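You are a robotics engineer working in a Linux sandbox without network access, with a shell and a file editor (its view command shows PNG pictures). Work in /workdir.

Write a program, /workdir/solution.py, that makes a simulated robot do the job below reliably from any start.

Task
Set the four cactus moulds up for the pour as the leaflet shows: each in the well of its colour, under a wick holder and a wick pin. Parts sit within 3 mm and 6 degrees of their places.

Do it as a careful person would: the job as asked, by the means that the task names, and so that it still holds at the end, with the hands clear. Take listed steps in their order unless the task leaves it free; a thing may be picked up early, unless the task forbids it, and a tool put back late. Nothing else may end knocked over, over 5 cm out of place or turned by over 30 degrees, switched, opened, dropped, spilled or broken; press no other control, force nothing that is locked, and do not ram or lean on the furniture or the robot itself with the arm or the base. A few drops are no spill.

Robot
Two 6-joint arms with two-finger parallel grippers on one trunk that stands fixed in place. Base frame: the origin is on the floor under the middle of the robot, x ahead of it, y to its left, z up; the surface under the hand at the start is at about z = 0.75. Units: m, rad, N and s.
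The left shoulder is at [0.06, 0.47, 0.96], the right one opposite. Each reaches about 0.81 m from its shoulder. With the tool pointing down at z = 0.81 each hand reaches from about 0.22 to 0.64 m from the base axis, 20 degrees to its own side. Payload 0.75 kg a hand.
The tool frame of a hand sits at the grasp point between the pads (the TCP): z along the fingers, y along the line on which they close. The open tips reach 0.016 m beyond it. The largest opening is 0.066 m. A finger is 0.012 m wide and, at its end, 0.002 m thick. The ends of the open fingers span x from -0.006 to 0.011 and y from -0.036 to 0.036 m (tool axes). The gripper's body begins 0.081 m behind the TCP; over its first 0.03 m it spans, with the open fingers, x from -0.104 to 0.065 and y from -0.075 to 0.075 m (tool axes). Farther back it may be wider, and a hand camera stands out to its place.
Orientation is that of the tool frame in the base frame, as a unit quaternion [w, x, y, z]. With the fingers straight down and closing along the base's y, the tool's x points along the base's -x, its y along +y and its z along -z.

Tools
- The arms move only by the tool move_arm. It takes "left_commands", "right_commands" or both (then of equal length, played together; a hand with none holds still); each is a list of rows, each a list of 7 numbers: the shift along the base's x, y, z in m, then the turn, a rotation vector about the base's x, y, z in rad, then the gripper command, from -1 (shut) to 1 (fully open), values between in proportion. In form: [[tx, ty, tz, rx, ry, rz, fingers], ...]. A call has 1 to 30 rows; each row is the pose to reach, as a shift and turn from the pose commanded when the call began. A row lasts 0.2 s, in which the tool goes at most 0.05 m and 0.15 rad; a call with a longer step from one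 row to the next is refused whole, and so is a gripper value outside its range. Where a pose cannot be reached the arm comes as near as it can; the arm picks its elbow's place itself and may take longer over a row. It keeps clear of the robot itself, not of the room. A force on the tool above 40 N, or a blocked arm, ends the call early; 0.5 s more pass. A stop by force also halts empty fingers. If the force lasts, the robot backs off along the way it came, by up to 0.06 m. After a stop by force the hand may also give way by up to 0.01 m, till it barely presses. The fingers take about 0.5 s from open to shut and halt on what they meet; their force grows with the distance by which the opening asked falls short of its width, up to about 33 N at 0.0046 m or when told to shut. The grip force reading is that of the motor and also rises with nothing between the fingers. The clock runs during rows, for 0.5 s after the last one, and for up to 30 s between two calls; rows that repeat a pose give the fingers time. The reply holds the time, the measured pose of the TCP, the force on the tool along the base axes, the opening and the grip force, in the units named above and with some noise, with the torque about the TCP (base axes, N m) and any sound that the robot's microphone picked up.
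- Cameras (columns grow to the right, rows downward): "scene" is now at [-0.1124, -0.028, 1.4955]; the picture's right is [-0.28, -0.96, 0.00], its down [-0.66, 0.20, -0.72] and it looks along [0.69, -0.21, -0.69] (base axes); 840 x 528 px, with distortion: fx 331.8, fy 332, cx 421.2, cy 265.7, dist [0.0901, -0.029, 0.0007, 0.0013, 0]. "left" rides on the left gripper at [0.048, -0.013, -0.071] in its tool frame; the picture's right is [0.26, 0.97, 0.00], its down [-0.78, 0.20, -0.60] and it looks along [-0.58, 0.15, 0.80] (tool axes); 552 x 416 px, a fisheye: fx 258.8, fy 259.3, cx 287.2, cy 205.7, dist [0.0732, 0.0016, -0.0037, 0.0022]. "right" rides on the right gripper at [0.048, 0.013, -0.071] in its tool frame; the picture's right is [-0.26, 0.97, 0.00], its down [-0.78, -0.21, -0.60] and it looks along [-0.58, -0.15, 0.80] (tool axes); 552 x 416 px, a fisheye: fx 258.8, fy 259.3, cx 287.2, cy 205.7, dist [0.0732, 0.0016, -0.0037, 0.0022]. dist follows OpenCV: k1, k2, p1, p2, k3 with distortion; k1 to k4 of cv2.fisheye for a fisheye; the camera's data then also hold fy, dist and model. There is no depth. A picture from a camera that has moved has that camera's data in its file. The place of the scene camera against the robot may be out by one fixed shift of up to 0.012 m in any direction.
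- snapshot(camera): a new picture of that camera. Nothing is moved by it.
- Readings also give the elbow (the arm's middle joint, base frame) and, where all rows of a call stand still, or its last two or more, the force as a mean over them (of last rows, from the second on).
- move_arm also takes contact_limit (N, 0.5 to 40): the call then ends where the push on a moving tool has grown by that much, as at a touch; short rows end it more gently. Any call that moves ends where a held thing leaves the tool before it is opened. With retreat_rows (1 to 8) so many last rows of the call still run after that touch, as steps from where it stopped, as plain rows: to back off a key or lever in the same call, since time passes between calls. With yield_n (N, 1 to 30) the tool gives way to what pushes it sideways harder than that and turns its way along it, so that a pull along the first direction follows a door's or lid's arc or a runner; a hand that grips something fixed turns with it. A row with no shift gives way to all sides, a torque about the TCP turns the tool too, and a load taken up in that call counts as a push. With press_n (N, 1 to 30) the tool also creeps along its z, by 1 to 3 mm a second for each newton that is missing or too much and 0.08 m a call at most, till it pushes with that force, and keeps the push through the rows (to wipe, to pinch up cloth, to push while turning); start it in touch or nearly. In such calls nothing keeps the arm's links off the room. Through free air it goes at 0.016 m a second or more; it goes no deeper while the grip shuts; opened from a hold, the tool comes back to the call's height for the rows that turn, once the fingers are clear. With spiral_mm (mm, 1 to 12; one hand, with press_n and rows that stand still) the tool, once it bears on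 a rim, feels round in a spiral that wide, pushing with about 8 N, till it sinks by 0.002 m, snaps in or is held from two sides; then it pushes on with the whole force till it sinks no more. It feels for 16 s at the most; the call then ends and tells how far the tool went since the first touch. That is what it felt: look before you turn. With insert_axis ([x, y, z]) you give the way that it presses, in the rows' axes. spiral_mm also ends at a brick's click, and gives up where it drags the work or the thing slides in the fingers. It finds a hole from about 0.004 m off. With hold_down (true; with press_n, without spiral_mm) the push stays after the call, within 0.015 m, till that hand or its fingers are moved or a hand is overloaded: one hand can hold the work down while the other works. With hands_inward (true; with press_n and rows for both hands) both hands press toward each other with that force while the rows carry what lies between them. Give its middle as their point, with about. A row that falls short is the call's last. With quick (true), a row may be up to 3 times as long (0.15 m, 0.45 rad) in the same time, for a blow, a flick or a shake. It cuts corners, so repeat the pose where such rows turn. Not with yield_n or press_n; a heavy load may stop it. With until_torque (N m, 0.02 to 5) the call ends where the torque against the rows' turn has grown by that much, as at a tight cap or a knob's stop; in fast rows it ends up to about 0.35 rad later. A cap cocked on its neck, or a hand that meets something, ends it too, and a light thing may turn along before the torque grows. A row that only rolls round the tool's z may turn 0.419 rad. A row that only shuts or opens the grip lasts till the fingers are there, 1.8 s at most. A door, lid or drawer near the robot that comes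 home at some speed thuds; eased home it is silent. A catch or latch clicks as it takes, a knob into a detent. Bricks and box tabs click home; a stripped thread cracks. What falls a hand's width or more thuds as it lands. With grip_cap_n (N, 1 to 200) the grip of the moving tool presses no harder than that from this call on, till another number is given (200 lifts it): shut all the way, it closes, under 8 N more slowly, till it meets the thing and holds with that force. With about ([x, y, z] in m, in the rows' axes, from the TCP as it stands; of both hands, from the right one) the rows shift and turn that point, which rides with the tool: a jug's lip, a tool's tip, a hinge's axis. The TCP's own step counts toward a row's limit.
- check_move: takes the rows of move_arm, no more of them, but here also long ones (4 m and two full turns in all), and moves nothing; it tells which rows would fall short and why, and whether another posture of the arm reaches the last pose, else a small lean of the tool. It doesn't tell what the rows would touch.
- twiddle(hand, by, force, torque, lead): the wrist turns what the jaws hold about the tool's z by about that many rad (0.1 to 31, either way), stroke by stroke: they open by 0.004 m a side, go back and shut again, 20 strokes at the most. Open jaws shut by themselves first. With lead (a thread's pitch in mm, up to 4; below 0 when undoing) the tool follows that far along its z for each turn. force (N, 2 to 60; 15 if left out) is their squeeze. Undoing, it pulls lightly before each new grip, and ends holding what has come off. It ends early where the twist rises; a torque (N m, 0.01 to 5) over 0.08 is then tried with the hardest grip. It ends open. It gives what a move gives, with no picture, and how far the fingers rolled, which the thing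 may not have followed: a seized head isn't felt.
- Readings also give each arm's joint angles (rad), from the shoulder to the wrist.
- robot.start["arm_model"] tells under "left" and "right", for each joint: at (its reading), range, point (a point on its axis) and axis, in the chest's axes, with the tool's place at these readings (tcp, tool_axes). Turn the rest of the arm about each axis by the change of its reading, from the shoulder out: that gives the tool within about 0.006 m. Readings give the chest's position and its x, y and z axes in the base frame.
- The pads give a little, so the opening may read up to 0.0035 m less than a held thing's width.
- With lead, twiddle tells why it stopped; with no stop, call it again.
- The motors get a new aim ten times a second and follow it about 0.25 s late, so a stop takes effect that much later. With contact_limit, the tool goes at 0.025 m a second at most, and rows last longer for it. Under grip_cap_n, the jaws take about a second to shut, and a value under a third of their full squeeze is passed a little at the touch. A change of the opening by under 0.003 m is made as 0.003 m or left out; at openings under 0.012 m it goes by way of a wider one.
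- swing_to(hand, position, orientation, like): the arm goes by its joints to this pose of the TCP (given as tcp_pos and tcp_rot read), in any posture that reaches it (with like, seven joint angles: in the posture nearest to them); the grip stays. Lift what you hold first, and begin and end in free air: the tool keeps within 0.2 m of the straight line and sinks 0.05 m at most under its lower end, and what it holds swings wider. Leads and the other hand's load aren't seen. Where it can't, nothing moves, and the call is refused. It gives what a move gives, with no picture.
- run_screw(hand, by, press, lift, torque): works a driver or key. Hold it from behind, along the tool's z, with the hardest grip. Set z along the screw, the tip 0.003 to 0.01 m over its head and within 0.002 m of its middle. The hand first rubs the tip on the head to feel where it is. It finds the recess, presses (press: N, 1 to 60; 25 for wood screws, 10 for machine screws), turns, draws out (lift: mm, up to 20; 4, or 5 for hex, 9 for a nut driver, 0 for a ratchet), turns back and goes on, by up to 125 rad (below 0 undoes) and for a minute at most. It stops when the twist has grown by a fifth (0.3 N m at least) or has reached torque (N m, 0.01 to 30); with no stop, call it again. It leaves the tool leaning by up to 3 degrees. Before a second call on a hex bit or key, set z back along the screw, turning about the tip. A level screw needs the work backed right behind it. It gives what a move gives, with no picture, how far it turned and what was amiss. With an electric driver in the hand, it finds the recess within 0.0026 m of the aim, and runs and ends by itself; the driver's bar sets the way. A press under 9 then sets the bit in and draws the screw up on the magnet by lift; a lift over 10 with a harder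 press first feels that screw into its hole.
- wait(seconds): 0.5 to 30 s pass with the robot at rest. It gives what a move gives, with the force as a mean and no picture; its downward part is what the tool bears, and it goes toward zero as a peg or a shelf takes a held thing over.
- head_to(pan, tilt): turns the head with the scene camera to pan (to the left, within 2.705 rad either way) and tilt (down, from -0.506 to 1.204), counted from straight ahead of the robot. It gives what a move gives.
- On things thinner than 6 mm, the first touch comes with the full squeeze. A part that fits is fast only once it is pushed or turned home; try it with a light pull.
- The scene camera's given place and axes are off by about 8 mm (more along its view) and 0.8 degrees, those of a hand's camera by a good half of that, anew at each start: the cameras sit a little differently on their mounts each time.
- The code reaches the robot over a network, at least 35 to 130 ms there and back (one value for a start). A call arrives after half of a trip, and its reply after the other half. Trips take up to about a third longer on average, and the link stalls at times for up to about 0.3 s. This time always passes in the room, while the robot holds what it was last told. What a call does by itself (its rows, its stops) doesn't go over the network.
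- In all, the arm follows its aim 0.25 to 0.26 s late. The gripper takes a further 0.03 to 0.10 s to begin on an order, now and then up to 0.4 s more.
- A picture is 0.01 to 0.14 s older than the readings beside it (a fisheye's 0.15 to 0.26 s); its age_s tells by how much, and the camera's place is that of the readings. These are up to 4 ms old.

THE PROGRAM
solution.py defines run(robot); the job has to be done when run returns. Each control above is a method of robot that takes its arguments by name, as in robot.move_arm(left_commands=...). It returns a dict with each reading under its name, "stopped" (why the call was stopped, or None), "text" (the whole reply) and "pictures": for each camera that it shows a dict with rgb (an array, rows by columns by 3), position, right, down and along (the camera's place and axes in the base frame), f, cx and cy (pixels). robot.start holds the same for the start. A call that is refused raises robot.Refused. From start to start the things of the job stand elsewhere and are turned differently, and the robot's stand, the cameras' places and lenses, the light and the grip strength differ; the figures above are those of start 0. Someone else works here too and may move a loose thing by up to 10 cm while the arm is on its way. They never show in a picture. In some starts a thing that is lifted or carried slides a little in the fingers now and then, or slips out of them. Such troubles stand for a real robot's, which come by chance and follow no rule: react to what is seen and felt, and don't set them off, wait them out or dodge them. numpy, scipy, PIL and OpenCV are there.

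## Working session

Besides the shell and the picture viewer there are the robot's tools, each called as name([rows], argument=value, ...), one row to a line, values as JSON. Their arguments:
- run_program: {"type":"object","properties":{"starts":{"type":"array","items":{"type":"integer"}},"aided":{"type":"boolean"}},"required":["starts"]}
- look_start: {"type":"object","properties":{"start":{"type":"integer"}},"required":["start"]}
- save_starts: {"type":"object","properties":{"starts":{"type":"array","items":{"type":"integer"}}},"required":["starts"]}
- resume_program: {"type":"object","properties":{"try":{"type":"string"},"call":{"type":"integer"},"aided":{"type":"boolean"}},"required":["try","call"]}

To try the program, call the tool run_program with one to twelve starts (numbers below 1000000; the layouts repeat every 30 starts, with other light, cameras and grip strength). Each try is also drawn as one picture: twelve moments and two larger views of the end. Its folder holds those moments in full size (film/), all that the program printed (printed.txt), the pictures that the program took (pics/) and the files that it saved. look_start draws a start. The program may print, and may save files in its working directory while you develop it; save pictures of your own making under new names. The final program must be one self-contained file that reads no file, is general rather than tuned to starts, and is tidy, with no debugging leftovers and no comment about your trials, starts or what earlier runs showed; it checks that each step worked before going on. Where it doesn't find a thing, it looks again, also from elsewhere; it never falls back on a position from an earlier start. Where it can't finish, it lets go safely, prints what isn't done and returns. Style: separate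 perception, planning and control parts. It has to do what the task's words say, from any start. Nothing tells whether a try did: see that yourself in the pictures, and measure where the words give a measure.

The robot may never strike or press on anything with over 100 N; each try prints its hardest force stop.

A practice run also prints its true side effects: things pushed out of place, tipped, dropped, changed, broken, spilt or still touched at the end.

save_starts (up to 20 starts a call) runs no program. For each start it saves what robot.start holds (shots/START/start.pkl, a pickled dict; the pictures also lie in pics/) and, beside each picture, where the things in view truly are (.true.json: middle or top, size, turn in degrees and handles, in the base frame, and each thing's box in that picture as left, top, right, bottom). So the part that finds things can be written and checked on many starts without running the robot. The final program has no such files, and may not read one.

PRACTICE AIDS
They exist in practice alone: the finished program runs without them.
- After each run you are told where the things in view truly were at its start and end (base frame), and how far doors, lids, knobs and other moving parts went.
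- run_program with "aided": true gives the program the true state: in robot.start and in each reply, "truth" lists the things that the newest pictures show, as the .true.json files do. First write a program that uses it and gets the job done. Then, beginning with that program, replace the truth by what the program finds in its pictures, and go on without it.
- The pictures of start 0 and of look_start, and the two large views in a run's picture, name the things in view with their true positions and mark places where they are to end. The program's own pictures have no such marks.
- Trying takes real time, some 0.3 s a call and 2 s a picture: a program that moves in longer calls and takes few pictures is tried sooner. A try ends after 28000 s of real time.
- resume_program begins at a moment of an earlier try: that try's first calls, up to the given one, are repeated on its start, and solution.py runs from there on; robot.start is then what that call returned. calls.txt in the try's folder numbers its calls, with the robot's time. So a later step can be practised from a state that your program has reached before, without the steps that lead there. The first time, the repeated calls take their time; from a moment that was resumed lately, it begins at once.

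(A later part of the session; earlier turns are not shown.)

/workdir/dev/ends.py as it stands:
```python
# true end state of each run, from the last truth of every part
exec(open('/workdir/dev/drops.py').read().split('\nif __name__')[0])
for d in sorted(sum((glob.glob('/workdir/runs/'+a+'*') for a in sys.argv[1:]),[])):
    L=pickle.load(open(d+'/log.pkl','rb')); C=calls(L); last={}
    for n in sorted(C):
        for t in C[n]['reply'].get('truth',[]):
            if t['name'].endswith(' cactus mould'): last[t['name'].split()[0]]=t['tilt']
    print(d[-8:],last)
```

run_program(starts=[501,502,503,504,505,506,507,508,509,510,511,512], aided=true)

```text
start 501: the program ran to its end; ended at 745 s after 465 calls; force stops 0; side effects: none; picture: runs/032_start501/film.png
truly, at the start (base frame, m): pink cactus mould middle [0.415, 0.185, 0.779], turned -90.0 degrees; three-hole wick holder middle [0.415, -0.33, 0.773], turned -90.0 degrees; wick pin middle [0.285, -0.29, 0.792], turned -90.0 degrees; blue cactus mould middle [0.315, 0.185, 0.779], turned -90.0 degrees; three-hole wick holder middle [0.415, -0.37, 0.773], turned -90.0 degrees; wick pin middle [0.285, -0.34, 0.792], turned -90.0 degrees; yellow cactus mould middle [0.415, 0.097, 0.779], turned -90.0 degrees; three-hole wick holder middle [0.415, -0.41, 0.773], turned -90.0 degrees; wick pin middle [0.285, -0.39, 0.792], turned -90.0 degrees; purple cactus mould middle [0.315, 0.097, 0.779], turned -90.0 degrees; three-hole wick holder middle [0.415, -0.45, 0.773], turned -90.0 degrees; wick pin middle [0.285, -0.44, 0.792], turned -90.0 degrees; mould stand middle [0.415, -0.12, 0.789], turned -90.0 degrees; cactus mould board middle [0.355, -0.12, 0.778], turned -90.0 degrees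; seven-cup succulent mould middle [0.561, -0.163, 0.836], turned -80.0 degrees; brown mailer box middle [0.552, 0.3, 0.763], turned -88.0 degrees
truly, at the end (base frame, m): pink cactus mould middle [0.415, -0.001, 0.787], turned -90.0 degrees; three-hole wick holder middle [0.415, -0.001, 0.81], turned -90.0 degrees; wick pin middle [0.415, -0.001, 0.799], turned -89.0 degrees; blue cactus mould middle [0.415, -0.081, 0.787], turned -90.0 degrees; three-hole wick holder middle [0.415, -0.08, 0.81], turned -90.0 degrees; wick pin middle [0.415, -0.08, 0.799], turned -89.0 degrees; yellow cactus mould middle [0.414, -0.16, 0.787], turned -90.0 degrees; three-hole wick holder middle [0.415, -0.161, 0.81], turned -90.0 degrees; wick pin middle [0.415, -0.161, 0.799], turned -87.0 degrees; purple cactus mould middle [0.415, -0.24, 0.787], turned -90.0 degrees; three-hole wick holder middle [0.415, -0.24, 0.81], turned -90.0 degrees; wick pin middle [0.415, -0.24, 0.799], turned -92.0 degrees; small flower mould middle [0.534, -0.633, 0.756], turned -65.0 degrees; flat daisy mould middle [0.573, -0.561, 0.755], turned -77.0 degrees; cactus mould middle [0.537, -0.688, 0.769], turned -90.0 degrees; ink pad middle [0.6, 0.445, 0.758], turned -90.0 degrees
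truly, parts that move: kitchen scale tare button slides from 0 (shut) to 2 (open) mm: -0 at the start, -0 to -0 on the way, -0 at the end; tool case lid turns from 0 (shut) to 100 (open) degrees: -0 at the start, -0 to -0 on the way, -0 at the end
87 advance: a part isn't where it was
calls 465 cpu 45 mishaps 1

start 502: the program ran to its end; ended at 746 s after 460 calls; force stops 0; side effects: none; picture: runs/032_start502/film.png
truly, at the start (base frame, m): pink cactus mould middle [0.465, 0.285, 0.779], turned -90.0 degrees; three-hole wick holder middle [0.465, -0.23, 0.773], turned -90.0 degrees; wick pin middle [0.335, -0.19, 0.792], turned -90.0 degrees; blue cactus mould middle [0.365, 0.285, 0.779], turned -90.0 degrees; three-hole wick holder middle [0.465, -0.27, 0.773], turned -90.0 degrees; wick pin middle [0.335, -0.24, 0.792], turned -90.0 degrees; yellow cactus mould middle [0.465, 0.197, 0.779], turned -90.0 degrees; three-hole wick holder middle [0.465, -0.31, 0.773], turned -90.0 degrees; wick pin middle [0.335, -0.29, 0.792], turned -90.0 degrees; purple cactus mould middle [0.365, 0.197, 0.779], turned -90.0 degrees; three-hole wick holder middle [0.465, -0.35, 0.773], turned -90.0 degrees; wick pin middle [0.335, -0.34, 0.792], turned -90.0 degrees; cactus mould board middle [0.405, -0.02, 0.778], turned -90.0 degrees; mould stand middle [0.465, -0.02, 0.789], turned -90.0 degrees; brown mailer box middle [0.602, 0.4, 0.763], turned -88.0 degrees; tabbed wick middle [0.65, 0.315, 0.785], turned -90.0 degrees
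truly, at the end (base frame, m): pink cactus mould middle [0.465, 0.099, 0.787], turned -90.0 degrees; three-hole wick holder middle [0.465, 0.1, 0.81], turned -90.0 degrees; wick pin middle [0.466, 0.1, 0.799], turned 56.0 degrees; blue cactus mould middle [0.465, 0.02, 0.787], turned -90.0 degrees; three-hole wick holder middle [0.465, 0.019, 0.81], turned -90.0 degrees; wick pin middle [0.464, 0.019, 0.799], turned -92.0 degrees; yellow cactus mould middle [0.465, -0.06, 0.787], turned -91.0 degrees; three-hole wick holder middle [0.465, -0.061, 0.81], turned -90.0 degrees; wick pin middle [0.464, -0.061, 0.799], turned -94.0 degrees; purple cactus mould middle [0.464, -0.14, 0.787], turned -90.0 degrees; three-hole wick holder middle [0.465, -0.14, 0.81], turned -90.0 degrees; wick pin middle [0.465, -0.14, 0.799], turned -93.0 degrees; cactus mould middle [0.587, -0.588, 0.769], turned -90.0 degrees; small flower mould middle [0.584, -0.533, 0.756], turned -65.0 degrees; brown mailer box middle [0.602, 0.4, 0.763], turned -88.0 degrees; flat daisy mould middle [0.623, -0.461, 0.755], turned -77.0 degrees
truly, parts that move: kitchen scale tare button slides from 0 (shut) to 2 (open) mm: -0 at the start, -0 to -0 on the way, -0 at the end; heat dial turns from 0 (shut) to 252 (open) degrees: 0 at the start, 0 to 0 on the way, 0 at the end; tool case lid turns from 0 (shut) to 100 (open) degrees: -0 at the start, -0 to -0 on the way, -0 at the end
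356 advance: part has come to sit too badly in fingers
calls 460 cpu 46 mishaps 1

start 503: the program ran to its end; ended at 789 s after 524 calls; force stops 0; side effects: none; picture: runs/032_start503/film.png
truly, at the start (base frame, m): pink cactus mould middle [0.415, 0.235, 0.779], turned -90.0 degrees; three-hole wick holder middle [0.415, -0.28, 0.773], turned -90.0 degrees; wick pin middle [0.285, -0.24, 0.792], turned -90.0 degrees; blue cactus mould middle [0.315, 0.235, 0.779], turned -90.0 degrees; three-hole wick holder middle [0.415, -0.32, 0.773], turned -90.0 degrees; wick pin middle [0.285, -0.29, 0.792], turned -90.0 degrees; yellow cactus mould middle [0.415, 0.147, 0.779], turned -90.0 degrees; three-hole wick holder middle [0.415, -0.36, 0.773], turned -90.0 degrees; wick pin middle [0.285, -0.34, 0.792], turned -90.0 degrees; purple cactus mould middle [0.315, 0.147, 0.779], turned -90.0 degrees; three-hole wick holder middle [0.415, -0.4, 0.773], turned -90.0 degrees; wick pin middle [0.285, -0.39, 0.792], turned -90.0 degrees; cactus mould board middle [0.355, -0.07, 0.778], turned -90.0 degrees; mould stand middle [0.415, -0.07, 0.789], turned -90.0 degrees; brown mailer box middle [0.552, 0.35, 0.763], turned -88.0 degrees; tabbed wick middle [0.6, 0.265, 0.785], turned -90.0 degrees
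truly, at the end (base frame, m): pink cactus mould middle [0.415, 0.05, 0.787], turned -90.0 degrees; three-hole wick holder middle [0.415, 0.05, 0.81], turned -90.0 degrees; wick pin middle [0.415, 0.05, 0.799], turned -88.0 degrees; blue cactus mould middle [0.415, -0.029, 0.787], turned -90.0 degrees; three-hole wick holder middle [0.415, -0.03, 0.81], turned -90.0 degrees; wick pin middle [0.416, -0.03, 0.799], turned -113.0 degrees; yellow cactus mould middle [0.415, -0.109, 0.787], turned -90.0 degrees; three-hole wick holder middle [0.415, -0.11, 0.81], turned -90.0 degrees; wick pin middle [0.415, -0.11, 0.799], turned -90.0 degrees; purple cactus mould middle [0.416, -0.19, 0.787], turned -90.0 degrees; three-hole wick holder middle [0.416, -0.19, 0.81], turned -90.0 degrees; wick pin middle [0.416, -0.19, 0.799], turned -91.0 degrees; small flower mould middle [0.534, -0.583, 0.756], turned -65.0 degrees; cactus mould middle [0.537, -0.638, 0.769], turned -90.0 degrees; flat daisy mould middle [0.573, -0.511, 0.755], turned -77.0 degrees; ink pad middle [0.6, 0.495, 0.758], turned -90.0 degrees
truly, parts that move: kitchen scale tare button slides from 0 (shut) to 2 (open) mm: -0 at the start, -0 to -0 on the way, -0 at the end; tool case lid turns from 0 (shut) to 100 (open) degrees: -0 at the start, -0 to -0 on the way, -0 at the end
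calls 524 cpu 49 mishaps 0

start 504: the program ran to its end; ended at 873 s after 560 calls; force stops 0; side effects: none; picture: runs/032_start504/film.png
truly, at the start (base frame, m): pink cactus mould middle [0.465, 0.235, 0.779], turned -90.0 degrees; three-hole wick holder middle [0.465, -0.28, 0.773], turned -90.0 degrees; wick pin middle [0.335, -0.24, 0.792], turned -90.0 degrees; blue cactus mould middle [0.365, 0.235, 0.779], turned -90.0 degrees; three-hole wick holder middle [0.465, -0.32, 0.773], turned -90.0 degrees; wick pin middle [0.335, -0.29, 0.792], turned -90.0 degrees; yellow cactus mould middle [0.465, 0.147, 0.779], turned -90.0 degrees; three-hole wick holder middle [0.465, -0.36, 0.773], turned -90.0 degrees; wick pin middle [0.335, -0.34, 0.792], turned -90.0 degrees; purple cactus mould middle [0.365, 0.147, 0.779], turned -90.0 degrees; three-hole wick holder middle [0.465, -0.4, 0.773], turned -90.0 degrees; wick pin middle [0.335, -0.39, 0.792], turned -90.0 degrees; cactus mould board middle [0.405, -0.07, 0.778], turned -90.0 degrees; mould stand middle [0.465, -0.07, 0.789], turned -90.0 degrees; brown mailer box middle [0.602, 0.35, 0.763], turned -88.0 degrees; seven-cup succulent mould middle [0.611, -0.113, 0.836], turned -80.0 degrees
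truly, at the end (base frame, m): pink cactus mould middle [0.465, 0.05, 0.787], turned -90.0 degrees; three-hole wick holder middle [0.465, 0.05, 0.81], turned 90.0 degrees; wick pin middle [0.466, 0.05, 0.799], turned -88.0 degrees; blue cactus mould middle [0.465, -0.031, 0.787], turned -91.0 degrees; three-hole wick holder middle [0.465, -0.03, 0.81], turned -90.0 degrees; wick pin middle [0.465, -0.031, 0.799], turned -89.0 degrees; yellow cactus mould middle [0.465, -0.111, 0.787], turned -90.0 degrees; three-hole wick holder middle [0.465, -0.11, 0.81], turned -90.0 degrees; wick pin middle [0.464, -0.11, 0.799], turned -88.0 degrees; purple cactus mould middle [0.465, -0.191, 0.787], turned -90.0 degrees; three-hole wick holder middle [0.465, -0.191, 0.81], turned -90.0 degrees; wick pin middle [0.465, -0.19, 0.799], turned -89.0 degrees; small flower mould middle [0.584, -0.583, 0.756], turned -65.0 degrees; cactus mould middle [0.587, -0.638, 0.769], turned -90.0 degrees; flat daisy mould middle [0.623, -0.511, 0.755], turned -77.0 degrees; ink pad middle [0.65, 0.495, 0.758], turned -90.0 degrees
truly, parts that move: kitchen scale tare button slides from 0 (shut) to 2 (open) mm: -0 at the start, -0 to -0 on the way, -0 at the end; tool case lid turns from 0 (shut) to 100 (open) degrees: -0 at the start, -0 to -0 on the way, -0 at the end
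37 advance: a part isn't where it was
calls 560 cpu 56 mishaps 1

start 505: the program ran to its end; ended at 626 s after 385 calls; force stops 0; side effects: none; picture: runs/032_start505/film.png
truly, at the start (base frame, m): pink cactus mould middle [0.515, 0.085, 0.779], turned -90.0 degrees; three-hole wick holder middle [0.515, -0.43, 0.773], turned -90.0 degrees; wick pin middle [0.385, -0.39, 0.792], turned -90.0 degrees; blue cactus mould middle [0.415, 0.085, 0.779], turned -90.0 degrees; three-hole wick holder middle [0.515, -0.47, 0.773], turned -90.0 degrees; wick pin middle [0.385, -0.44, 0.792], turned -90.0 degrees; yellow cactus mould middle [0.515, -0.003, 0.779], turned -90.0 degrees; three-hole wick holder middle [0.515, -0.51, 0.773], turned -90.0 degrees; wick pin middle [0.385, -0.49, 0.792], turned -90.0 degrees; purple cactus mould middle [0.415, -0.003, 0.779], turned -90.0 degrees; three-hole wick holder middle [0.515, -0.55, 0.773], turned -90.0 degrees; wick pin middle [0.385, -0.54, 0.792], turned -90.0 degrees; cactus mould board middle [0.455, -0.22, 0.778], turned -90.0 degrees; mould stand middle [0.515, -0.22, 0.789], turned -90.0 degrees; round candle glass middle [0.66, 0.06, 0.773], turned -90.0 degrees; brown mailer box middle [0.652, 0.2, 0.763], turned -88.0 degrees
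truly, at the end (base frame, m): pink cactus mould middle [0.515, -0.101, 0.787], turned -90.0 degrees; three-hole wick holder middle [0.515, -0.101, 0.81], turned -90.0 degrees; wick pin middle [0.515, -0.101, 0.799], turned -91.0 degrees; blue cactus mould middle [0.515, -0.181, 0.787], turned -90.0 degrees; three-hole wick holder middle [0.515, -0.18, 0.81], turned -90.0 degrees; wick pin middle [0.515, -0.18, 0.799], turned -91.0 degrees; yellow cactus mould middle [0.513, -0.26, 0.787], turned -135.0 degrees; three-hole wick holder middle [0.515, -0.26, 0.81], turned -90.0 degrees; wick pin middle [0.514, -0.26, 0.799], turned -89.0 degrees; purple cactus mould middle [0.516, -0.34, 0.787], turned -90.0 degrees; three-hole wick holder middle [0.514, -0.34, 0.81], turned -90.0 degrees; wick pin middle [0.514, -0.34, 0.799], turned -90.0 degrees; cactus mould board middle [0.455, -0.22, 0.778], turned -90.0 degrees; mould stand middle [0.515, -0.22, 0.789], turned -90.0 degrees
truly, parts that move: kitchen scale tare button slides from 0 (shut) to 2 (open) mm: -0 at the start, -0 to -0 on the way, -0 at the end; tool case lid turns from 0 (shut) to 100 (open) degrees: -0 at the start, -0 to -0 on the way, -0 at the end
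calls 385 cpu 38 mishaps 0

start 506: the program ran to its end; ended at 780 s after 473 calls; force stops 0; side effects: none; picture: runs/032_start506/film.png
truly, at the start (base frame, m): pink cactus mould middle [0.415, 0.285, 0.779], turned -90.0 degrees; three-hole wick holder middle [0.415, -0.23, 0.773], turned -90.0 degrees; wick pin middle [0.285, -0.19, 0.792], turned -90.0 degrees; blue cactus mould middle [0.315, 0.285, 0.779], turned -90.0 degrees; three-hole wick holder middle [0.415, -0.27, 0.773], turned -90.0 degrees; wick pin middle [0.285, -0.24, 0.792], turned -90.0 degrees; yellow cactus mould middle [0.415, 0.197, 0.779], turned -90.0 degrees; three-hole wick holder middle [0.415, -0.31, 0.773], turned -90.0 degrees; wick pin middle [0.285, -0.29, 0.792], turned -90.0 degrees; purple cactus mould middle [0.315, 0.197, 0.779], turned -90.0 degrees; three-hole wick holder middle [0.415, -0.35, 0.773], turned -90.0 degrees; wick pin middle [0.285, -0.34, 0.792], turned -90.0 degrees; cactus mould board middle [0.355, -0.02, 0.778], turned -90.0 degrees; mould stand middle [0.415, -0.02, 0.789], turned -90.0 degrees; seven-cup succulent mould middle [0.561, -0.063, 0.836], turned -80.0 degrees; kitchen scale tare button middle [0.539, 0.07, 0.769], slid to -0.0 (shut 0.0, open 0.002)
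truly, at the end (base frame, m): pink cactus mould middle [0.415, 0.1, 0.787], turned -90.0 degrees; three-hole wick holder middle [0.415, 0.101, 0.81], turned -90.0 degrees; wick pin middle [0.415, 0.101, 0.799], turned -90.0 degrees; blue cactus mould middle [0.414, 0.02, 0.787], turned -90.0 degrees; three-hole wick holder middle [0.415, 0.02, 0.81], turned -90.0 degrees; wick pin middle [0.415, 0.02, 0.799], turned -89.0 degrees; yellow cactus mould middle [0.415, -0.06, 0.787], turned -90.0 degrees; three-hole wick holder middle [0.415, -0.06, 0.81], turned -90.0 degrees; wick pin middle [0.415, -0.061, 0.799], turned -90.0 degrees; purple cactus mould middle [0.415, -0.14, 0.787], turned -89.0 degrees; three-hole wick holder middle [0.415, -0.141, 0.81], turned -90.0 degrees; wick pin middle [0.415, -0.141, 0.799], turned -87.0 degrees; cactus mould middle [0.538, -0.588, 0.769], turned -90.0 degrees; small flower mould middle [0.535, -0.533, 0.756], turned -65.0 degrees; brown mailer box middle [0.552, 0.4, 0.763], turned -88.0 degrees; flat daisy mould middle [0.573, -0.461, 0.755], turned -77.0 degrees
truly, parts that move: kitchen scale tare button slides from 0 (shut) to 2 (open) mm: -0 at the start, -0 to -0 on the way, -0 at the end; heat dial turns from 0 (shut) to 252 (open) degrees: 0 at the start, 0 to 0 on the way, 0 at the end; tool case lid turns from 0 (shut) to 100 (open) degrees: -0 at the start, -0 to -0 on the way, -0 at the end
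38 advance: a part isn't where it was
calls 473 cpu 48 mishaps 1

start 507: the program ran to its end; ended at 729 s after 461 calls; force stops 0; side effects: none; picture: runs/032_start507/film.png
truly, at the start (base frame, m): pink cactus mould middle [0.465, 0.135, 0.779], turned -90.0 degrees; three-hole wick holder middle [0.465, -0.38, 0.773], turned -90.0 degrees; wick pin middle [0.335, -0.34, 0.792], turned -90.0 degrees; blue cactus mould middle [0.365, 0.135, 0.779], turned -90.0 degrees; three-hole wick holder middle [0.465, -0.42, 0.773], turned -90.0 degrees; wick pin middle [0.335, -0.39, 0.792], turned -90.0 degrees; yellow cactus mould middle [0.465, 0.047, 0.779], turned -90.0 degrees; three-hole wick holder middle [0.465, -0.46, 0.773], turned -90.0 degrees; wick pin middle [0.335, -0.44, 0.792], turned -90.0 degrees; purple cactus mould middle [0.365, 0.047, 0.779], turned -90.0 degrees; three-hole wick holder middle [0.465, -0.5, 0.773], turned -90.0 degrees; wick pin middle [0.335, -0.49, 0.792], turned -90.0 degrees; cactus mould board middle [0.405, -0.17, 0.778], turned -90.0 degrees; mould stand middle [0.465, -0.17, 0.789], turned -90.0 degrees; seven-cup succulent mould middle [0.611, -0.213, 0.836], turned -80.0 degrees; kitchen scale tare button middle [0.589, -0.08, 0.769], slid to -0.0 (shut 0.0, open 0.002)
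truly, at the end (base frame, m): pink cactus mould middle [0.465, -0.05, 0.787], turned -90.0 degrees; three-hole wick holder middle [0.465, -0.05, 0.81], turned -90.0 degrees; wick pin middle [0.464, -0.05, 0.799], turned -88.0 degrees; blue cactus mould middle [0.466, -0.13, 0.787], turned -90.0 degrees; three-hole wick holder middle [0.465, -0.131, 0.81], turned -90.0 degrees; wick pin middle [0.465, -0.13, 0.799], turned -88.0 degrees; yellow cactus mould middle [0.466, -0.21, 0.787], turned -90.0 degrees; three-hole wick holder middle [0.465, -0.211, 0.81], turned -90.0 degrees; wick pin middle [0.465, -0.211, 0.799], turned -90.0 degrees; purple cactus mould middle [0.465, -0.29, 0.787], turned -90.0 degrees; three-hole wick holder middle [0.465, -0.291, 0.81], turned -90.0 degrees; wick pin middle [0.465, -0.291, 0.799], turned -89.0 degrees; small flower mould middle [0.584, -0.683, 0.756], turned -65.0 degrees; cactus mould board middle [0.405, -0.17, 0.778], turned -90.0 degrees; flat daisy mould middle [0.623, -0.611, 0.755], turned -77.0 degrees; cactus mould middle [0.587, -0.738, 0.769], turned -90.0 degrees
truly, parts that move: kitchen scale tare button slides from 0 (shut) to 2 (open) mm: -0 at the start, -0 to -0 on the way, -0 at the end; tool case lid turns from 0 (shut) to 100 (open) degrees: -0 at the start, -0 to -0 on the way, -0 at the end
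53 advance: a part isn't where it was
calls 461 cpu 48 mishaps 1

start 508: the program ran to its end; ended at 661 s after 436 calls; force stops 0; side effects: none; picture: runs/032_start508/film.png
truly, at the start (base frame, m): pink cactus mould middle [0.415, 0.135, 0.779], turned -90.0 degrees; three-hole wick holder middle [0.415, -0.38, 0.773], turned -90.0 degrees; wick pin middle [0.285, -0.34, 0.792], turned -90.0 degrees; blue cactus mould middle [0.315, 0.135, 0.779], turned -90.0 degrees; three-hole wick holder middle [0.415, -0.42, 0.773], turned -90.0 degrees; wick pin middle [0.285, -0.39, 0.792], turned -90.0 degrees; yellow cactus mould middle [0.415, 0.047, 0.779], turned -90.0 degrees; three-hole wick holder middle [0.415, -0.46, 0.773], turned -90.0 degrees; wick pin middle [0.285, -0.44, 0.792], turned -90.0 degrees; purple cactus mould middle [0.315, 0.047, 0.779], turned -90.0 degrees; three-hole wick holder middle [0.415, -0.5, 0.773], turned -90.0 degrees; wick pin middle [0.285, -0.49, 0.792], turned -90.0 degrees; mould stand middle [0.415, -0.17, 0.789], turned -90.0 degrees; cactus mould board middle [0.355, -0.17, 0.778], turned -90.0 degrees; seven-cup succulent mould middle [0.561, -0.213, 0.836], turned -80.0 degrees; kitchen scale tare button middle [0.539, -0.08, 0.769], slid to -0.0 (shut 0.0, open 0.002)
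truly, at the end (base frame, m): pink cactus mould middle [0.415, -0.05, 0.787], turned -90.0 degrees; three-hole wick holder middle [0.415, -0.05, 0.81], turned -90.0 degrees; wick pin middle [0.415, -0.05, 0.799], turned -89.0 degrees; blue cactus mould middle [0.415, -0.131, 0.787], turned -90.0 degrees; three-hole wick holder middle [0.415, -0.131, 0.81], turned -90.0 degrees; wick pin middle [0.414, -0.131, 0.799], turned -89.0 degrees; yellow cactus mould middle [0.415, -0.209, 0.787], turned -90.0 degrees; three-hole wick holder middle [0.414, -0.21, 0.81], turned -90.0 degrees; wick pin middle [0.415, -0.21, 0.799], turned -86.0 degrees; purple cactus mould middle [0.415, -0.291, 0.787], turned -90.0 degrees; three-hole wick holder middle [0.414, -0.29, 0.81], turned -90.0 degrees; wick pin middle [0.414, -0.29, 0.799], turned -90.0 degrees; small flower mould middle [0.534, -0.683, 0.756], turned -65.0 degrees; flat daisy mould middle [0.573, -0.611, 0.755], turned -77.0 degrees; ink pad middle [0.6, 0.395, 0.758], turned -90.0 degrees; pink heart mould middle [0.584, -0.391, 0.756], turned -87.0 degrees
truly, parts that move: kitchen scale tare button slides from 0 (shut) to 2 (open) mm: -0 at the start, -0 to -0 on the way, -0 at the end; tool case lid turns from 0 (shut) to 100 (open) degrees: -0 at the start, -0 to -0 on the way, -0 at the end
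135 advance: part has come to sit too badly in fingers
calls 436 cpu 42 mishaps 1

start 509: the program ran to its end; ended at 637 s after 401 calls; force stops 0; side effects: none; picture: runs/032_start509/film.png
truly, at the start (base frame, m): pink cactus mould middle [0.415, 0.135, 0.779], turned -90.0 degrees; three-hole wick holder middle [0.415, -0.38, 0.773], turned -90.0 degrees; wick pin middle [0.285, -0.34, 0.792], turned -90.0 degrees; blue cactus mould middle [0.315, 0.135, 0.779], turned -90.0 degrees; three-hole wick holder middle [0.415, -0.42, 0.773], turned -90.0 degrees; wick pin middle [0.285, -0.39, 0.792], turned -90.0 degrees; yellow cactus mould middle [0.415, 0.047, 0.779], turned -90.0 degrees; three-hole wick holder middle [0.415, -0.46, 0.773], turned -90.0 degrees; wick pin middle [0.285, -0.44, 0.792], turned -90.0 degrees; purple cactus mould middle [0.315, 0.047, 0.779], turned -90.0 degrees; three-hole wick holder middle [0.415, -0.5, 0.773], turned -90.0 degrees; wick pin middle [0.285, -0.49, 0.792], turned -90.0 degrees; mould stand middle [0.415, -0.17, 0.789], turned -90.0 degrees; cactus mould board middle [0.355, -0.17, 0.778], turned -90.0 degrees; seven-cup succulent mould middle [0.561, -0.213, 0.836], turned -80.0 degrees; kitchen scale tare button middle [0.539, -0.08, 0.769], slid to -0.0 (shut 0.0, open 0.002)
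truly, at the end (base frame, m): pink cactus mould middle [0.416, -0.05, 0.787], turned -90.0 degrees; three-hole wick holder middle [0.415, -0.05, 0.81], turned -90.0 degrees; wick pin middle [0.415, -0.05, 0.799], turned -89.0 degrees; blue cactus mould middle [0.415, -0.131, 0.787], turned -90.0 degrees; three-hole wick holder middle [0.414, -0.13, 0.81], turned -90.0 degrees; wick pin middle [0.415, -0.13, 0.799], turned -94.0 degrees; yellow cactus mould middle [0.415, -0.209, 0.787], turned -90.0 degrees; three-hole wick holder middle [0.415, -0.211, 0.81], turned -90.0 degrees; wick pin middle [0.415, -0.211, 0.799], turned -87.0 degrees; purple cactus mould middle [0.414, -0.29, 0.787], turned -90.0 degrees; three-hole wick holder middle [0.415, -0.291, 0.81], turned -90.0 degrees; wick pin middle [0.414, -0.291, 0.799], turned -90.0 degrees; small flower mould middle [0.534, -0.683, 0.756], turned -65.0 degrees; flat daisy mould middle [0.573, -0.611, 0.755], turned -77.0 degrees; ink pad middle [0.6, 0.395, 0.758], turned -90.0 degrees; cactus mould middle [0.537, -0.738, 0.769], turned -90.0 degrees
truly, parts that move: kitchen scale tare button slides from 0 (shut) to 2 (open) mm: -0 at the start, -0 to -0 on the way, -0 at the end; tool case lid turns from 0 (shut) to 100 (open) degrees: -0 at the start, -0 to -0 on the way, -0 at the end
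calls 401 cpu 39 mishaps 0

start 510: the program ran to its end; ended at 920 s after 548 calls; force stops 0; side effects: none; picture: runs/032_start510/film.png
truly, at the start (base frame, m): pink cactus mould middle [0.415, 0.235, 0.779], turned -90.0 degrees; three-hole wick holder middle [0.415, -0.28, 0.773], turned -90.0 degrees; wick pin middle [0.285, -0.24, 0.792], turned -90.0 degrees; blue cactus mould middle [0.315, 0.235, 0.779], turned -90.0 degrees; three-hole wick holder middle [0.415, -0.32, 0.773], turned -90.0 degrees; wick pin middle [0.285, -0.29, 0.792], turned -90.0 degrees; yellow cactus mould middle [0.415, 0.147, 0.779], turned -90.0 degrees; three-hole wick holder middle [0.415, -0.36, 0.773], turned -90.0 degrees; wick pin middle [0.285, -0.34, 0.792], turned -90.0 degrees; purple cactus mould middle [0.315, 0.147, 0.779], turned -90.0 degrees; three-hole wick holder middle [0.415, -0.4, 0.773], turned -90.0 degrees; wick pin middle [0.285, -0.39, 0.792], turned -90.0 degrees; mould stand middle [0.415, -0.07, 0.789], turned -90.0 degrees; cactus mould board middle [0.355, -0.07, 0.778], turned -90.0 degrees; seven-cup succulent mould middle [0.561, -0.113, 0.836], turned -80.0 degrees; kitchen scale tare button middle [0.539, 0.02, 0.769], slid to -0.0 (shut 0.0, open 0.002)
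truly, at the end (base frame, m): pink cactus mould middle [0.415, 0.05, 0.787], turned -90.0 degrees; three-hole wick holder middle [0.414, 0.05, 0.81], turned -90.0 degrees; wick pin middle [0.414, 0.05, 0.799], turned -42.0 degrees; blue cactus mould middle [0.415, -0.03, 0.787], turned -90.0 degrees; three-hole wick holder middle [0.414, -0.03, 0.81], turned -90.0 degrees; wick pin middle [0.414, -0.031, 0.799], turned -91.0 degrees; yellow cactus mould middle [0.415, -0.11, 0.787], turned -90.0 degrees; three-hole wick holder middle [0.415, -0.111, 0.81], turned -90.0 degrees; wick pin middle [0.414, -0.111, 0.799], turned -90.0 degrees; purple cactus mould middle [0.416, -0.19, 0.787], turned -90.0 degrees; three-hole wick holder middle [0.414, -0.19, 0.81], turned -90.0 degrees; wick pin middle [0.414, -0.19, 0.799], turned -91.0 degrees; small flower mould middle [0.534, -0.583, 0.756], turned -65.0 degrees; cactus mould middle [0.537, -0.638, 0.769], turned -90.0 degrees; flat daisy mould middle [0.573, -0.511, 0.755], turned -77.0 degrees; ink pad middle [0.6, 0.495, 0.758], turned -90.0 degrees
truly, parts that move: kitchen scale tare button slides from 0 (shut) to 2 (open) mm: -0 at the start, -0 to -0 on the way, -0 at the end; tool case lid turns from 0 (shut) to 100 (open) degrees: -0 at the start, -0 to -0 on the way, -0 at the end
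40 advance: a part isn't where it was
361 advance: right arm stopped: stopped in row 10 (right hand): he
399 advance: a part isn't where it was
calls 548 cpu 58 mishaps 3

start 511: the program ran to its end; ended at 850 s after 538 calls; force stops 0; side effects: none; picture: runs/032_start511/film.png
truly, at the start (base frame, m): pink cactus mould middle [0.465, 0.235, 0.779], turned -90.0 degrees; three-hole wick holder middle [0.465, -0.28, 0.773], turned -90.0 degrees; wick pin middle [0.335, -0.24, 0.792], turned -90.0 degrees; blue cactus mould middle [0.365, 0.235, 0.779], turned -90.0 degrees; three-hole wick holder middle [0.465, -0.32, 0.773], turned -90.0 degrees; wick pin middle [0.335, -0.29, 0.792], turned -90.0 degrees; yellow cactus mould middle [0.465, 0.147, 0.779], turned -90.0 degrees; three-hole wick holder middle [0.465, -0.36, 0.773], turned -90.0 degrees; wick pin middle [0.335, -0.34, 0.792], turned -90.0 degrees; purple cactus mould middle [0.365, 0.147, 0.779], turned -90.0 degrees; three-hole wick holder middle [0.465, -0.4, 0.773], turned -90.0 degrees; wick pin middle [0.335, -0.39, 0.792], turned -90.0 degrees; cactus mould board middle [0.405, -0.07, 0.778], turned -90.0 degrees; mould stand middle [0.465, -0.07, 0.789], turned -90.0 degrees; seven-cup succulent mould middle [0.611, -0.113, 0.836], turned -80.0 degrees; kitchen scale tare button middle [0.589, 0.02, 0.769], slid to -0.0 (shut 0.0, open 0.002)
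truly, at the end (base frame, m): pink cactus mould middle [0.465, 0.051, 0.787], turned -90.0 degrees; three-hole wick holder middle [0.465, 0.049, 0.81], turned 90.0 degrees; wick pin middle [0.465, 0.05, 0.799], turned -89.0 degrees; blue cactus mould middle [0.466, -0.031, 0.787], turned -90.0 degrees; three-hole wick holder middle [0.465, -0.03, 0.81], turned -90.0 degrees; wick pin middle [0.466, -0.03, 0.799], turned -87.0 degrees; yellow cactus mould middle [0.465, -0.111, 0.787], turned -90.0 degrees; three-hole wick holder middle [0.465, -0.111, 0.81], turned -90.0 degrees; wick pin middle [0.464, -0.111, 0.799], turned -88.0 degrees; purple cactus mould middle [0.466, -0.19, 0.787], turned -90.0 degrees; three-hole wick holder middle [0.465, -0.19, 0.81], turned -90.0 degrees; wick pin middle [0.465, -0.19, 0.799], turned -92.0 degrees; small flower mould middle [0.585, -0.583, 0.756], turned -65.0 degrees; cactus mould middle [0.588, -0.638, 0.769], turned -90.0 degrees; flat daisy mould middle [0.623, -0.511, 0.755], turned -77.0 degrees; ink pad middle [0.65, 0.495, 0.758], turned -90.0 degrees
truly, parts that move: kitchen scale tare button slides from 0 (shut) to 2 (open) mm: -0 at the start, -0 to -0 on the way, -0 at the end; heat dial turns from 0 (shut) to 252 (open) degrees: 0 at the start, 0 to 0 on the way, 0 at the end; tool case lid turns from 0 (shut) to 100 (open) degrees: -0 at the start, -0 to -0 on the way, -0 at the end
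13 advance: a part isn't where it was
35 advance: a part isn't where it was
calls 538 cpu 55 mishaps 2

start 512: the program ran to its end; ended at 712 s after 440 calls; force stops 0; side effects: none; picture: runs/032_start512/film.png
truly, at the start (base frame, m): pink cactus mould middle [0.415, 0.285, 0.779], turned -90.0 degrees; three-hole wick holder middle [0.415, -0.23, 0.773], turned -90.0 degrees; wick pin middle [0.285, -0.19, 0.792], turned -90.0 degrees; blue cactus mould middle [0.315, 0.285, 0.779], turned -90.0 degrees; three-hole wick holder middle [0.415, -0.27, 0.773], turned -90.0 degrees; wick pin middle [0.285, -0.24, 0.792], turned -90.0 degrees; yellow cactus mould middle [0.415, 0.197, 0.779], turned -90.0 degrees; three-hole wick holder middle [0.415, -0.31, 0.773], turned -90.0 degrees; wick pin middle [0.285, -0.29, 0.792], turned -90.0 degrees; purple cactus mould middle [0.315, 0.197, 0.779], turned -90.0 degrees; three-hole wick holder middle [0.415, -0.35, 0.773], turned -90.0 degrees; wick pin middle [0.285, -0.34, 0.792], turned -90.0 degrees; mould stand middle [0.415, -0.02, 0.789], turned -90.0 degrees; cactus mould board middle [0.355, -0.02, 0.778], turned -90.0 degrees; seven-cup succulent mould middle [0.561, -0.063, 0.836], turned -80.0 degrees; kitchen scale tare button middle [0.539, 0.07, 0.769], slid to -0.0 (shut 0.0, open 0.002)
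truly, at the end (base frame, m): pink cactus mould middle [0.415, 0.099, 0.787], turned -91.0 degrees; three-hole wick holder middle [0.414, 0.1, 0.81], turned -90.0 degrees; wick pin middle [0.414, 0.1, 0.799], turned 45.0 degrees; blue cactus mould middle [0.416, 0.02, 0.787], turned -90.0 degrees; three-hole wick holder middle [0.415, 0.02, 0.81], turned -90.0 degrees; wick pin middle [0.415, 0.02, 0.799], turned -90.0 degrees; yellow cactus mould middle [0.415, -0.06, 0.787], turned -91.0 degrees; three-hole wick holder middle [0.414, -0.06, 0.81], turned -90.0 degrees; wick pin middle [0.415, -0.06, 0.799], turned -88.0 degrees; purple cactus mould middle [0.415, -0.14, 0.787], turned -88.0 degrees; three-hole wick holder middle [0.415, -0.141, 0.81], turned -90.0 degrees; wick pin middle [0.415, -0.14, 0.799], turned -92.0 degrees; cactus mould middle [0.538, -0.588, 0.769], turned -90.0 degrees; small flower mould middle [0.535, -0.533, 0.756], turned -65.0 degrees; brown mailer box middle [0.552, 0.4, 0.763], turned -88.0 degrees; flat daisy mould middle [0.573, -0.461, 0.755], turned -77.0 degrees
truly, parts that move: kitchen scale tare button slides from 0 (shut) to 2 (open) mm: -0 at the start, -0 to -0 on the way, -0 at the end; heat dial turns from 0 (shut) to 252 (open) degrees: 0 at the start, 0 to 0 on the way, 0 at the end; tool case lid turns from 0 (shut) to 100 (open) degrees: -0 at the start, -0 to -0 on the way, -0 at the end
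38 advance: a part isn't where it was
calls 440 cpu 45 mishaps 1
```

```bash
cd /workdir; export OMP_NUM_THREADS=1; python3 dev/ends.py 032; python3 dev/drops.py 032_start505 | head -40; python3 dev/drops.py 032_start510 330 470;  python3 dev/drops.py 032_start502 330 420; python3 dev/drops.py 032_start508 100 180
```

```text
start501 {'pink': 0, 'blue': 0, 'yellow': 0, 'purple': 0}
start502 {'pink': 0, 'blue': 0, 'yellow': 0, 'purple': 0}
start503 {'pink': 0, 'blue': 0, 'yellow': 0, 'purple': 0}
start504 {'pink': 0, 'blue': 0, 'yellow': 0, 'purple': 0}
start505 {'pink': 0, 'blue': 0, 'yellow': 0, 'purple': 0}
start506 {'pink': 0, 'blue': 0, 'yellow': 0, 'purple': 0}
start507 {'pink': 0, 'blue': 0, 'yellow': 0, 'purple': 0}
start508 {'pink': 0, 'blue': 0, 'yellow': 0, 'purple': 0}
start509 {'pink': 0, 'blue': 0, 'yellow': 0, 'purple': 0}
start510 {'pink': 0, 'blue': 0, 'yellow': 0, 'purple': 0}
start511 {'pink': 0, 'blue': 0, 'yellow': 0, 'purple': 0}
start512 {'pink': 0, 'blue': 0, 'yellow': 0, 'purple': 0}
6 # calibrate
11 pick Mpu right tilt 0 lean 15
30 place [0.0 -120.0 8.0] tilt 0
45 pick Mye right tilt 0 lean 21
58 place [0.0 -40.0 8.0] tilt 0
73 pick Mbl right tilt 0 lean 26
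86 place [0.0 40.0 8.0] tilt 0
107 pick Mpi left tilt 0 lean 15
121 # set_down
121 place [-107.9 233.4 0.2] tilt 0
130 pick Mpi right tilt 0 lean 15
146 place [0.0 120.0 8.0] tilt 0
161 pick H2 right tilt 0 lean 15
174 place [0.0 120.0 49.0] tilt 0
194 pick H3 right tilt 0 lean 8
206 place [0.0 40.0 49.0] tilt 0
220 pick H1 right tilt 0 lean 8
232 place [0.0 -40.0 49.0] tilt 0
246 pick H0 right tilt 0 lean 8
257 place [0.1 -120.0 49.0] tilt 0
276 pick P0 right tilt 0 lean 16
286 place [0.4 120.1 10.0] tilt 0
300 pick P1 right tilt 0 lean 8
310 place [-0.1 39.6 9.9] tilt 0
324 pick P3 right tilt 0 lean 8
334 place [0.8 -40.0 9.7] tilt 0
348 pick P2 right tilt 0 lean 8
358 place [-0.4 -120.3 10.0] tilt 0
371 # inspect
371 # set_down
324 pick H0 right tilt 0 lean 8
335 place [0.0 -120.1 49.0] tilt 0
348 pick P1 right tilt 0 lean 22
358 place [-0.3 120.0 10.3] tilt 0
361 MISHAP the right arm stopped: stopped in row 10 (right hand): the held thing left the tool; the commanded pose is now the measured one
368   hints P1 right [-38 2.1 28.9] [-33.7 27 55.9] [-6.1 -105.3 61.6]
378   find P1 [-44.1 -15.1 42.5]t122 z71 x-27 | P[-44.0 -15.0 43.0]t122 y-6
378 pick P1 right tilt 122 lean 9
389 # set_down
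389 place [-108.5 -9.5 6.9] tilt 90
399 MISHAP a part isn't where it was
407   hints P1 right [-101.7 42.5 7] [26.2 130.2 61]
416   find P1 [-102.7 18.7 6.9]t89 z90 x0 | P[-103.0 19.0 7.0]t90 y0
416 pick P1 left tilt 90 lean 30
429 place [-0.3 120.0 10.3] tilt 0
452 pick P0 right tilt 0 lean 7
317 place [0.4 120.3 9.9] tilt 0
338 pick P3 right tilt 0 lean 15
348 place [-0.4 40.3 10.5] tilt 0
356 MISHAP the part has come to sit too badly in the fingers
359 # set_down
359 place [-129.9 -219.2 2.7] tilt 0
372 pick P3 right tilt 0 lean 16
382 place [-0.4 40.3 10.5] tilt 0
396 pick P2 right tilt 0 lean 7
406 place [-0.0 -39.8 9.8] tilt 0
89 place [0.0 40.0 8.0] tilt 0
104 pick Mpi left tilt 0 lean 15
118 place [0.0 120.0 8.0] tilt 0
135 MISHAP the part has come to sit too badly in the fingers
138 # set_down
138 place [0.2 305.0 0.2] tilt 0
148 pick Mpi left tilt 0 lean 15
159 place [0.0 120.0 8.0] tilt 0
```

```bash
cd /workdir; cat dev/an.py | head -120; cat dev/t11.py
```

```text
import os
exec(open('/workdir/dev/lib.py').read())
NAMES=['board','stand','Mpu','Mye','Mbl','Mpi','H0','H1','H2','H3','P0','P1','P2','P3']
def rundir(a): return sorted(glob.glob(f'/workdir/runs/{a}*'))[0]
def load(a):
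    d=rundir(a); L=pickle.load(open(d+'/log.pkl','rb')); return d,L
def shapes():
    s=Scene(); return [b.shape for b in [s.board,s.stand]+s.parts]
SH=shapes()
def calls(L): return {e['n']:e for e in L if e['ev']=='call'}
def viewof(d,C,n):
    while C[n]['name']!='snapshot': n-=1
    c=C[n]; F=sorted((f for f in glob.glob(d+'/pics/*.png') if '/000_' not in f),key=lambda f:int(f.split('/')[-1].split('_')[0])); ns=[k for k in sorted(C) if C[k]['name']=='snapshot']; f=F[ns.index(n)-len(ns)]
    return View(dict(c['reply']['pic'],rgb=cv2.imread(f)[...,::-1]))
def heldshape(e):
    s=SH[e['held']]
    return s.squeezed(e['load0'][0][1,:3],e["width"]+.0021) if isinstance(s,Mould) else s
def drawlook(d,C,e,scale=1.5):
    v=viewof(d,C,e['n']); cam=e['camera'] if e.get('camera') is not None else e['prior'][0]
    B=[Body(s,b[0]) for k,(s,b) in enumerate(zip(SH,e['bodies'])) if b[0] is not None and k not in e.get('lost',())]; tool=cam@inverse(e['mount'])
    if e['load']: B.append(Body(heldshape(e),tool@(e['bias'] if e.get('bias') is not None else np.eye(4))@e['load'][0]))
    return overlay(v,cam,B,[Body(Fingers(e['width']),tool)],scale)
def f1(v): return '['+' '.join('%.1f'%x for x in np.ravel(v))+']'
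def truthof(C,e,T):
    tr=C[e['n']]['reply'].get('truth')
    if not tr: return None
    S=[t for t in tr if t['name']=='mould stand'] or [t for c in C.values() for t in c['reply'].get('truth',[]) if t['name']=='mould stand']; S=np.array([*S[0]['centre'][:2],.759])
    sh=SH[e['held']]; m=transform(inverse(e['bodies'][1][0])@T,[0,0,sh.HEIGHT/2]); key={Mould:'cactus mould',Holder:'holder',Pin:'pin'}[type(sh)]
    c=[(np.linalg.norm(np.array(t['centre'])-S-m),k) for k,t in enumerate(tr) if t['name'].endswith(key)]
    if not c: return None
    t=tr[min(c)[1]]; return (m-(np.array(t['centre'])-S))*1e3,t['tilt']
def show(a,n0=0,n1=1e9):
    d,L=load(a); C=calls(L); goal=None
    for e in L:
        n=e.get('n0',e.get('n',0))
        if e['ev']=='look' and e.get('bodies'): ST=e['bodies'][1][0]
        if e['ev']=='place': goal=inverse(ST)@e['goal']
        if not n0<=n<=n1: continue
        ev=e['ev']
        if ev=='follow':
            if 'tool' not in e: print(n,'follow',e.get('error')); continue
            r=C[e['n']]['reply']; h=e['side']
            print(e['n'],' mv',h[0],'g' if e['gently'] else ' ','F' if e['free'] else ' ',f1((e['target']-e['start'])[:3,3]*1e3),'err',f1((e['tool']-e['target'])[:3,3]*1e3),'%.1f°'%(np.linalg.norm(change_between(e['tool'],e['target'])[:3])/DEG),'w %.1f'%(r[h+'_gripper_width']*1e3),'F',f1(r[h+'_force']))
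        elif ev=='look':
            if e.get('camera') is None: print(e['n'],'LOOK FAILED'); continue
            t0=e['prior'][0]@inverse(e['mount']); s=' '.join('%s:%d'%(k if k=='load' else NAMES[k],100*v) for k,v in e['shares'].items() if k in(0,1,'load') or v<0.6)
            x=''
            if e['load']:
                T=e['tool']@e['load'][0]; x='dload '+f1(change_between(e['load0'][0],e['load'][0])*SC)
                st=e['bodies'][1][0]; Tl=inverse(st)@T; x='dload '+f1(change_between(inverse(e['load0'][0]),inverse(e['load'][0]))*SC)
                if goal is not None: x+=' togoal '+f1((Tl-goal)[:3,3]*1e3)+' tilt %.1f'%(angle_between(T[:3,2],Z)/DEG)
                tr=truthof(C,e,T)
                if tr: x+=' E'+f1(tr[0])+' t%d'%tr[1]
            print(e['n'],'look',f1((e['tool']-t0)[:3,3]*1e3),'%.1f°'%(np.linalg.norm(change_between(e['tool'],t0)[:3])/DEG),s,x)
        elif ev=='call':
            if e['name'] not in('move_arm','snapshot') or e['reply'].get('stopped'): print(n,e['name'],e['reply'].get('stopped'))
            elif 'grip_cap_n' in e['kw']: h='left' if 'left_commands' in e['kw'] else 'right'; print(n,'shut w %.1f f %.1f'%(e['reply'][h+'_gripper_width']*1e3,e['reply'][h+'_gripper_force']))
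        elif ev=='mishap': print(n,'MISHAP',e['text'])
        elif ev=='advance': print('=====',e['seat']); goal=None
        elif ev=='pick': print('--- pick',NAMES[e['part']],e['side'],f1(e['at'][:3,3]*1e3),'lean %d'%(np.arccos(-(e['at']@e['grasp'])[2,2])/DEG))
        elif ev=='place': print('--- place',f1(goal[:3,3]*1e3))
        elif ev=='find' and n>6: print(n,'find',NAMES[e['part']],e.get('found'),e.get('found') and f1(e['at'][0][:3,3]*1e3)+f1(e['at'][0][:3,2]*10))
        elif ev=='accept':
            if abs(e['at'][0,3])<.02 and abs(e['at'][1,3])<.14: print(n,'accept',NAMES[e['part']],e['ok'],f1(e['at'][:3,3]*1e3),'tilt %.1f'%(angle_between(e['at'][:3,2],Z)/DEG))
        elif ev in('recover','inspect','search','survey','examine','calibrate','set_down'): print(n,'#',ev,e.get('ok',''))
        elif ev=='find_mount': print(n,'mount',e['ok'],f1(e['mount'][:3,3]*1e3))
def pics(a,ns,cols=2,scale=1.5,out='v/a.png',raw=False):
    d,L=load(a); C=calls(L); ims=[]
    for n in ns:
        e=[e for e in L if e['ev']=='look' and e['n']==n]
        ims.append(drawlook(d,C,e[0],scale) if e and not raw else dots(viewof(d,C,n),[],scale))
    mont(ims,'/workdir/'+out,cols,1,ns)
if __name__=='__main__':
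    a=sys.argv
    if a[1]=='show': show(a[2],*map(int,a[3:]))
    if a[1] in('pics','raw'): pics(a[2],list(map(int,a[5:])),int(a[3]),float(a[4]),raw=a[1]=='raw')
# belief minus truth of a held mould near its well, and how the last stage went
exec(open('/workdir/dev/an.py').read().split('\nif __name__')[0])
rows=[]
for d in sorted(glob.glob('/workdir/runs/02[3-9]*')+glob.glob('/workdir/runs/021*')+glob.glob('/workdir/runs/018*')+glob.glob('/workdir/runs/03*')):
    if not os.path.exists(d+'/log.pkl') or len(sys.argv)>1 and not any(d.split('/')[-1].startswith(a) for a in sys.argv[1:]): continue
    L=pickle.load(open(d+'/log.pkl','rb')); C=calls(L)
    for p in [e for e in L if e['ev']=='place' and abs(e['goal'][2,3]-.767)<.0012 and e['goal'][2,2]>.99]:
        ls=[x for x in L if x['ev']=='look' and p['n0']<=x['n']<=p['n'] and x.get('load') and x.get('camera') is not None and x['held']<6]
        prev=None
        for e in ls:
            T=e['tool']@e['load'][0]; st=e['bodies'][1][0]; g=st@pose(None,[0,Stand.WELL_Y[SH[e['held']].colour],.008])
            off=(T-g)[:3,3]*1e3; tr=truthof(C,e,T)
            fy=unit(e['tool'][:3,1]*[1,1,0]); fx=np.cross(fy,Z); F=np.array([fx,fy,Z])
            if tr is not None and prev is not None and 5<prev[0][2]<11.2 and off[2]<prev[0][2]+1:
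                rows.append([int(d.split('start')[1]),e['side']=='right',heading(fx)/DEG,np.arctan2(-e['tool'][2,0],-e['tool'][2,2])/DEG,*(F@prev[0]),*(F@prev[1]),*(F@off),*(F@tr[0]),angle_between(T[:3,2],Z)/DEG,T[:3,2]@fx/DEG,e['width']*1e3])
            prev=(off,tr[0]) if tr is not None else None
A=np.array(rows); np.save('/tmp/t11.npy',A); bad=(A[:,12]>3.4)|(A[:,16]>3)
print(len(A),'caught',bad.sum())
for nm,m in(('ok',~bad),('bad',bad)):
    print(nm,'before',A[m,4:7].mean(0),A[m,4:7].std(0),'E',A[m,7:10].mean(0),A[m,7:10].std(0),'after',A[m,10:13].mean(0),A[m,10:13].std(0),'E',A[m,13:16].mean(0))
for r in A[bad]: print(f1(r))
```

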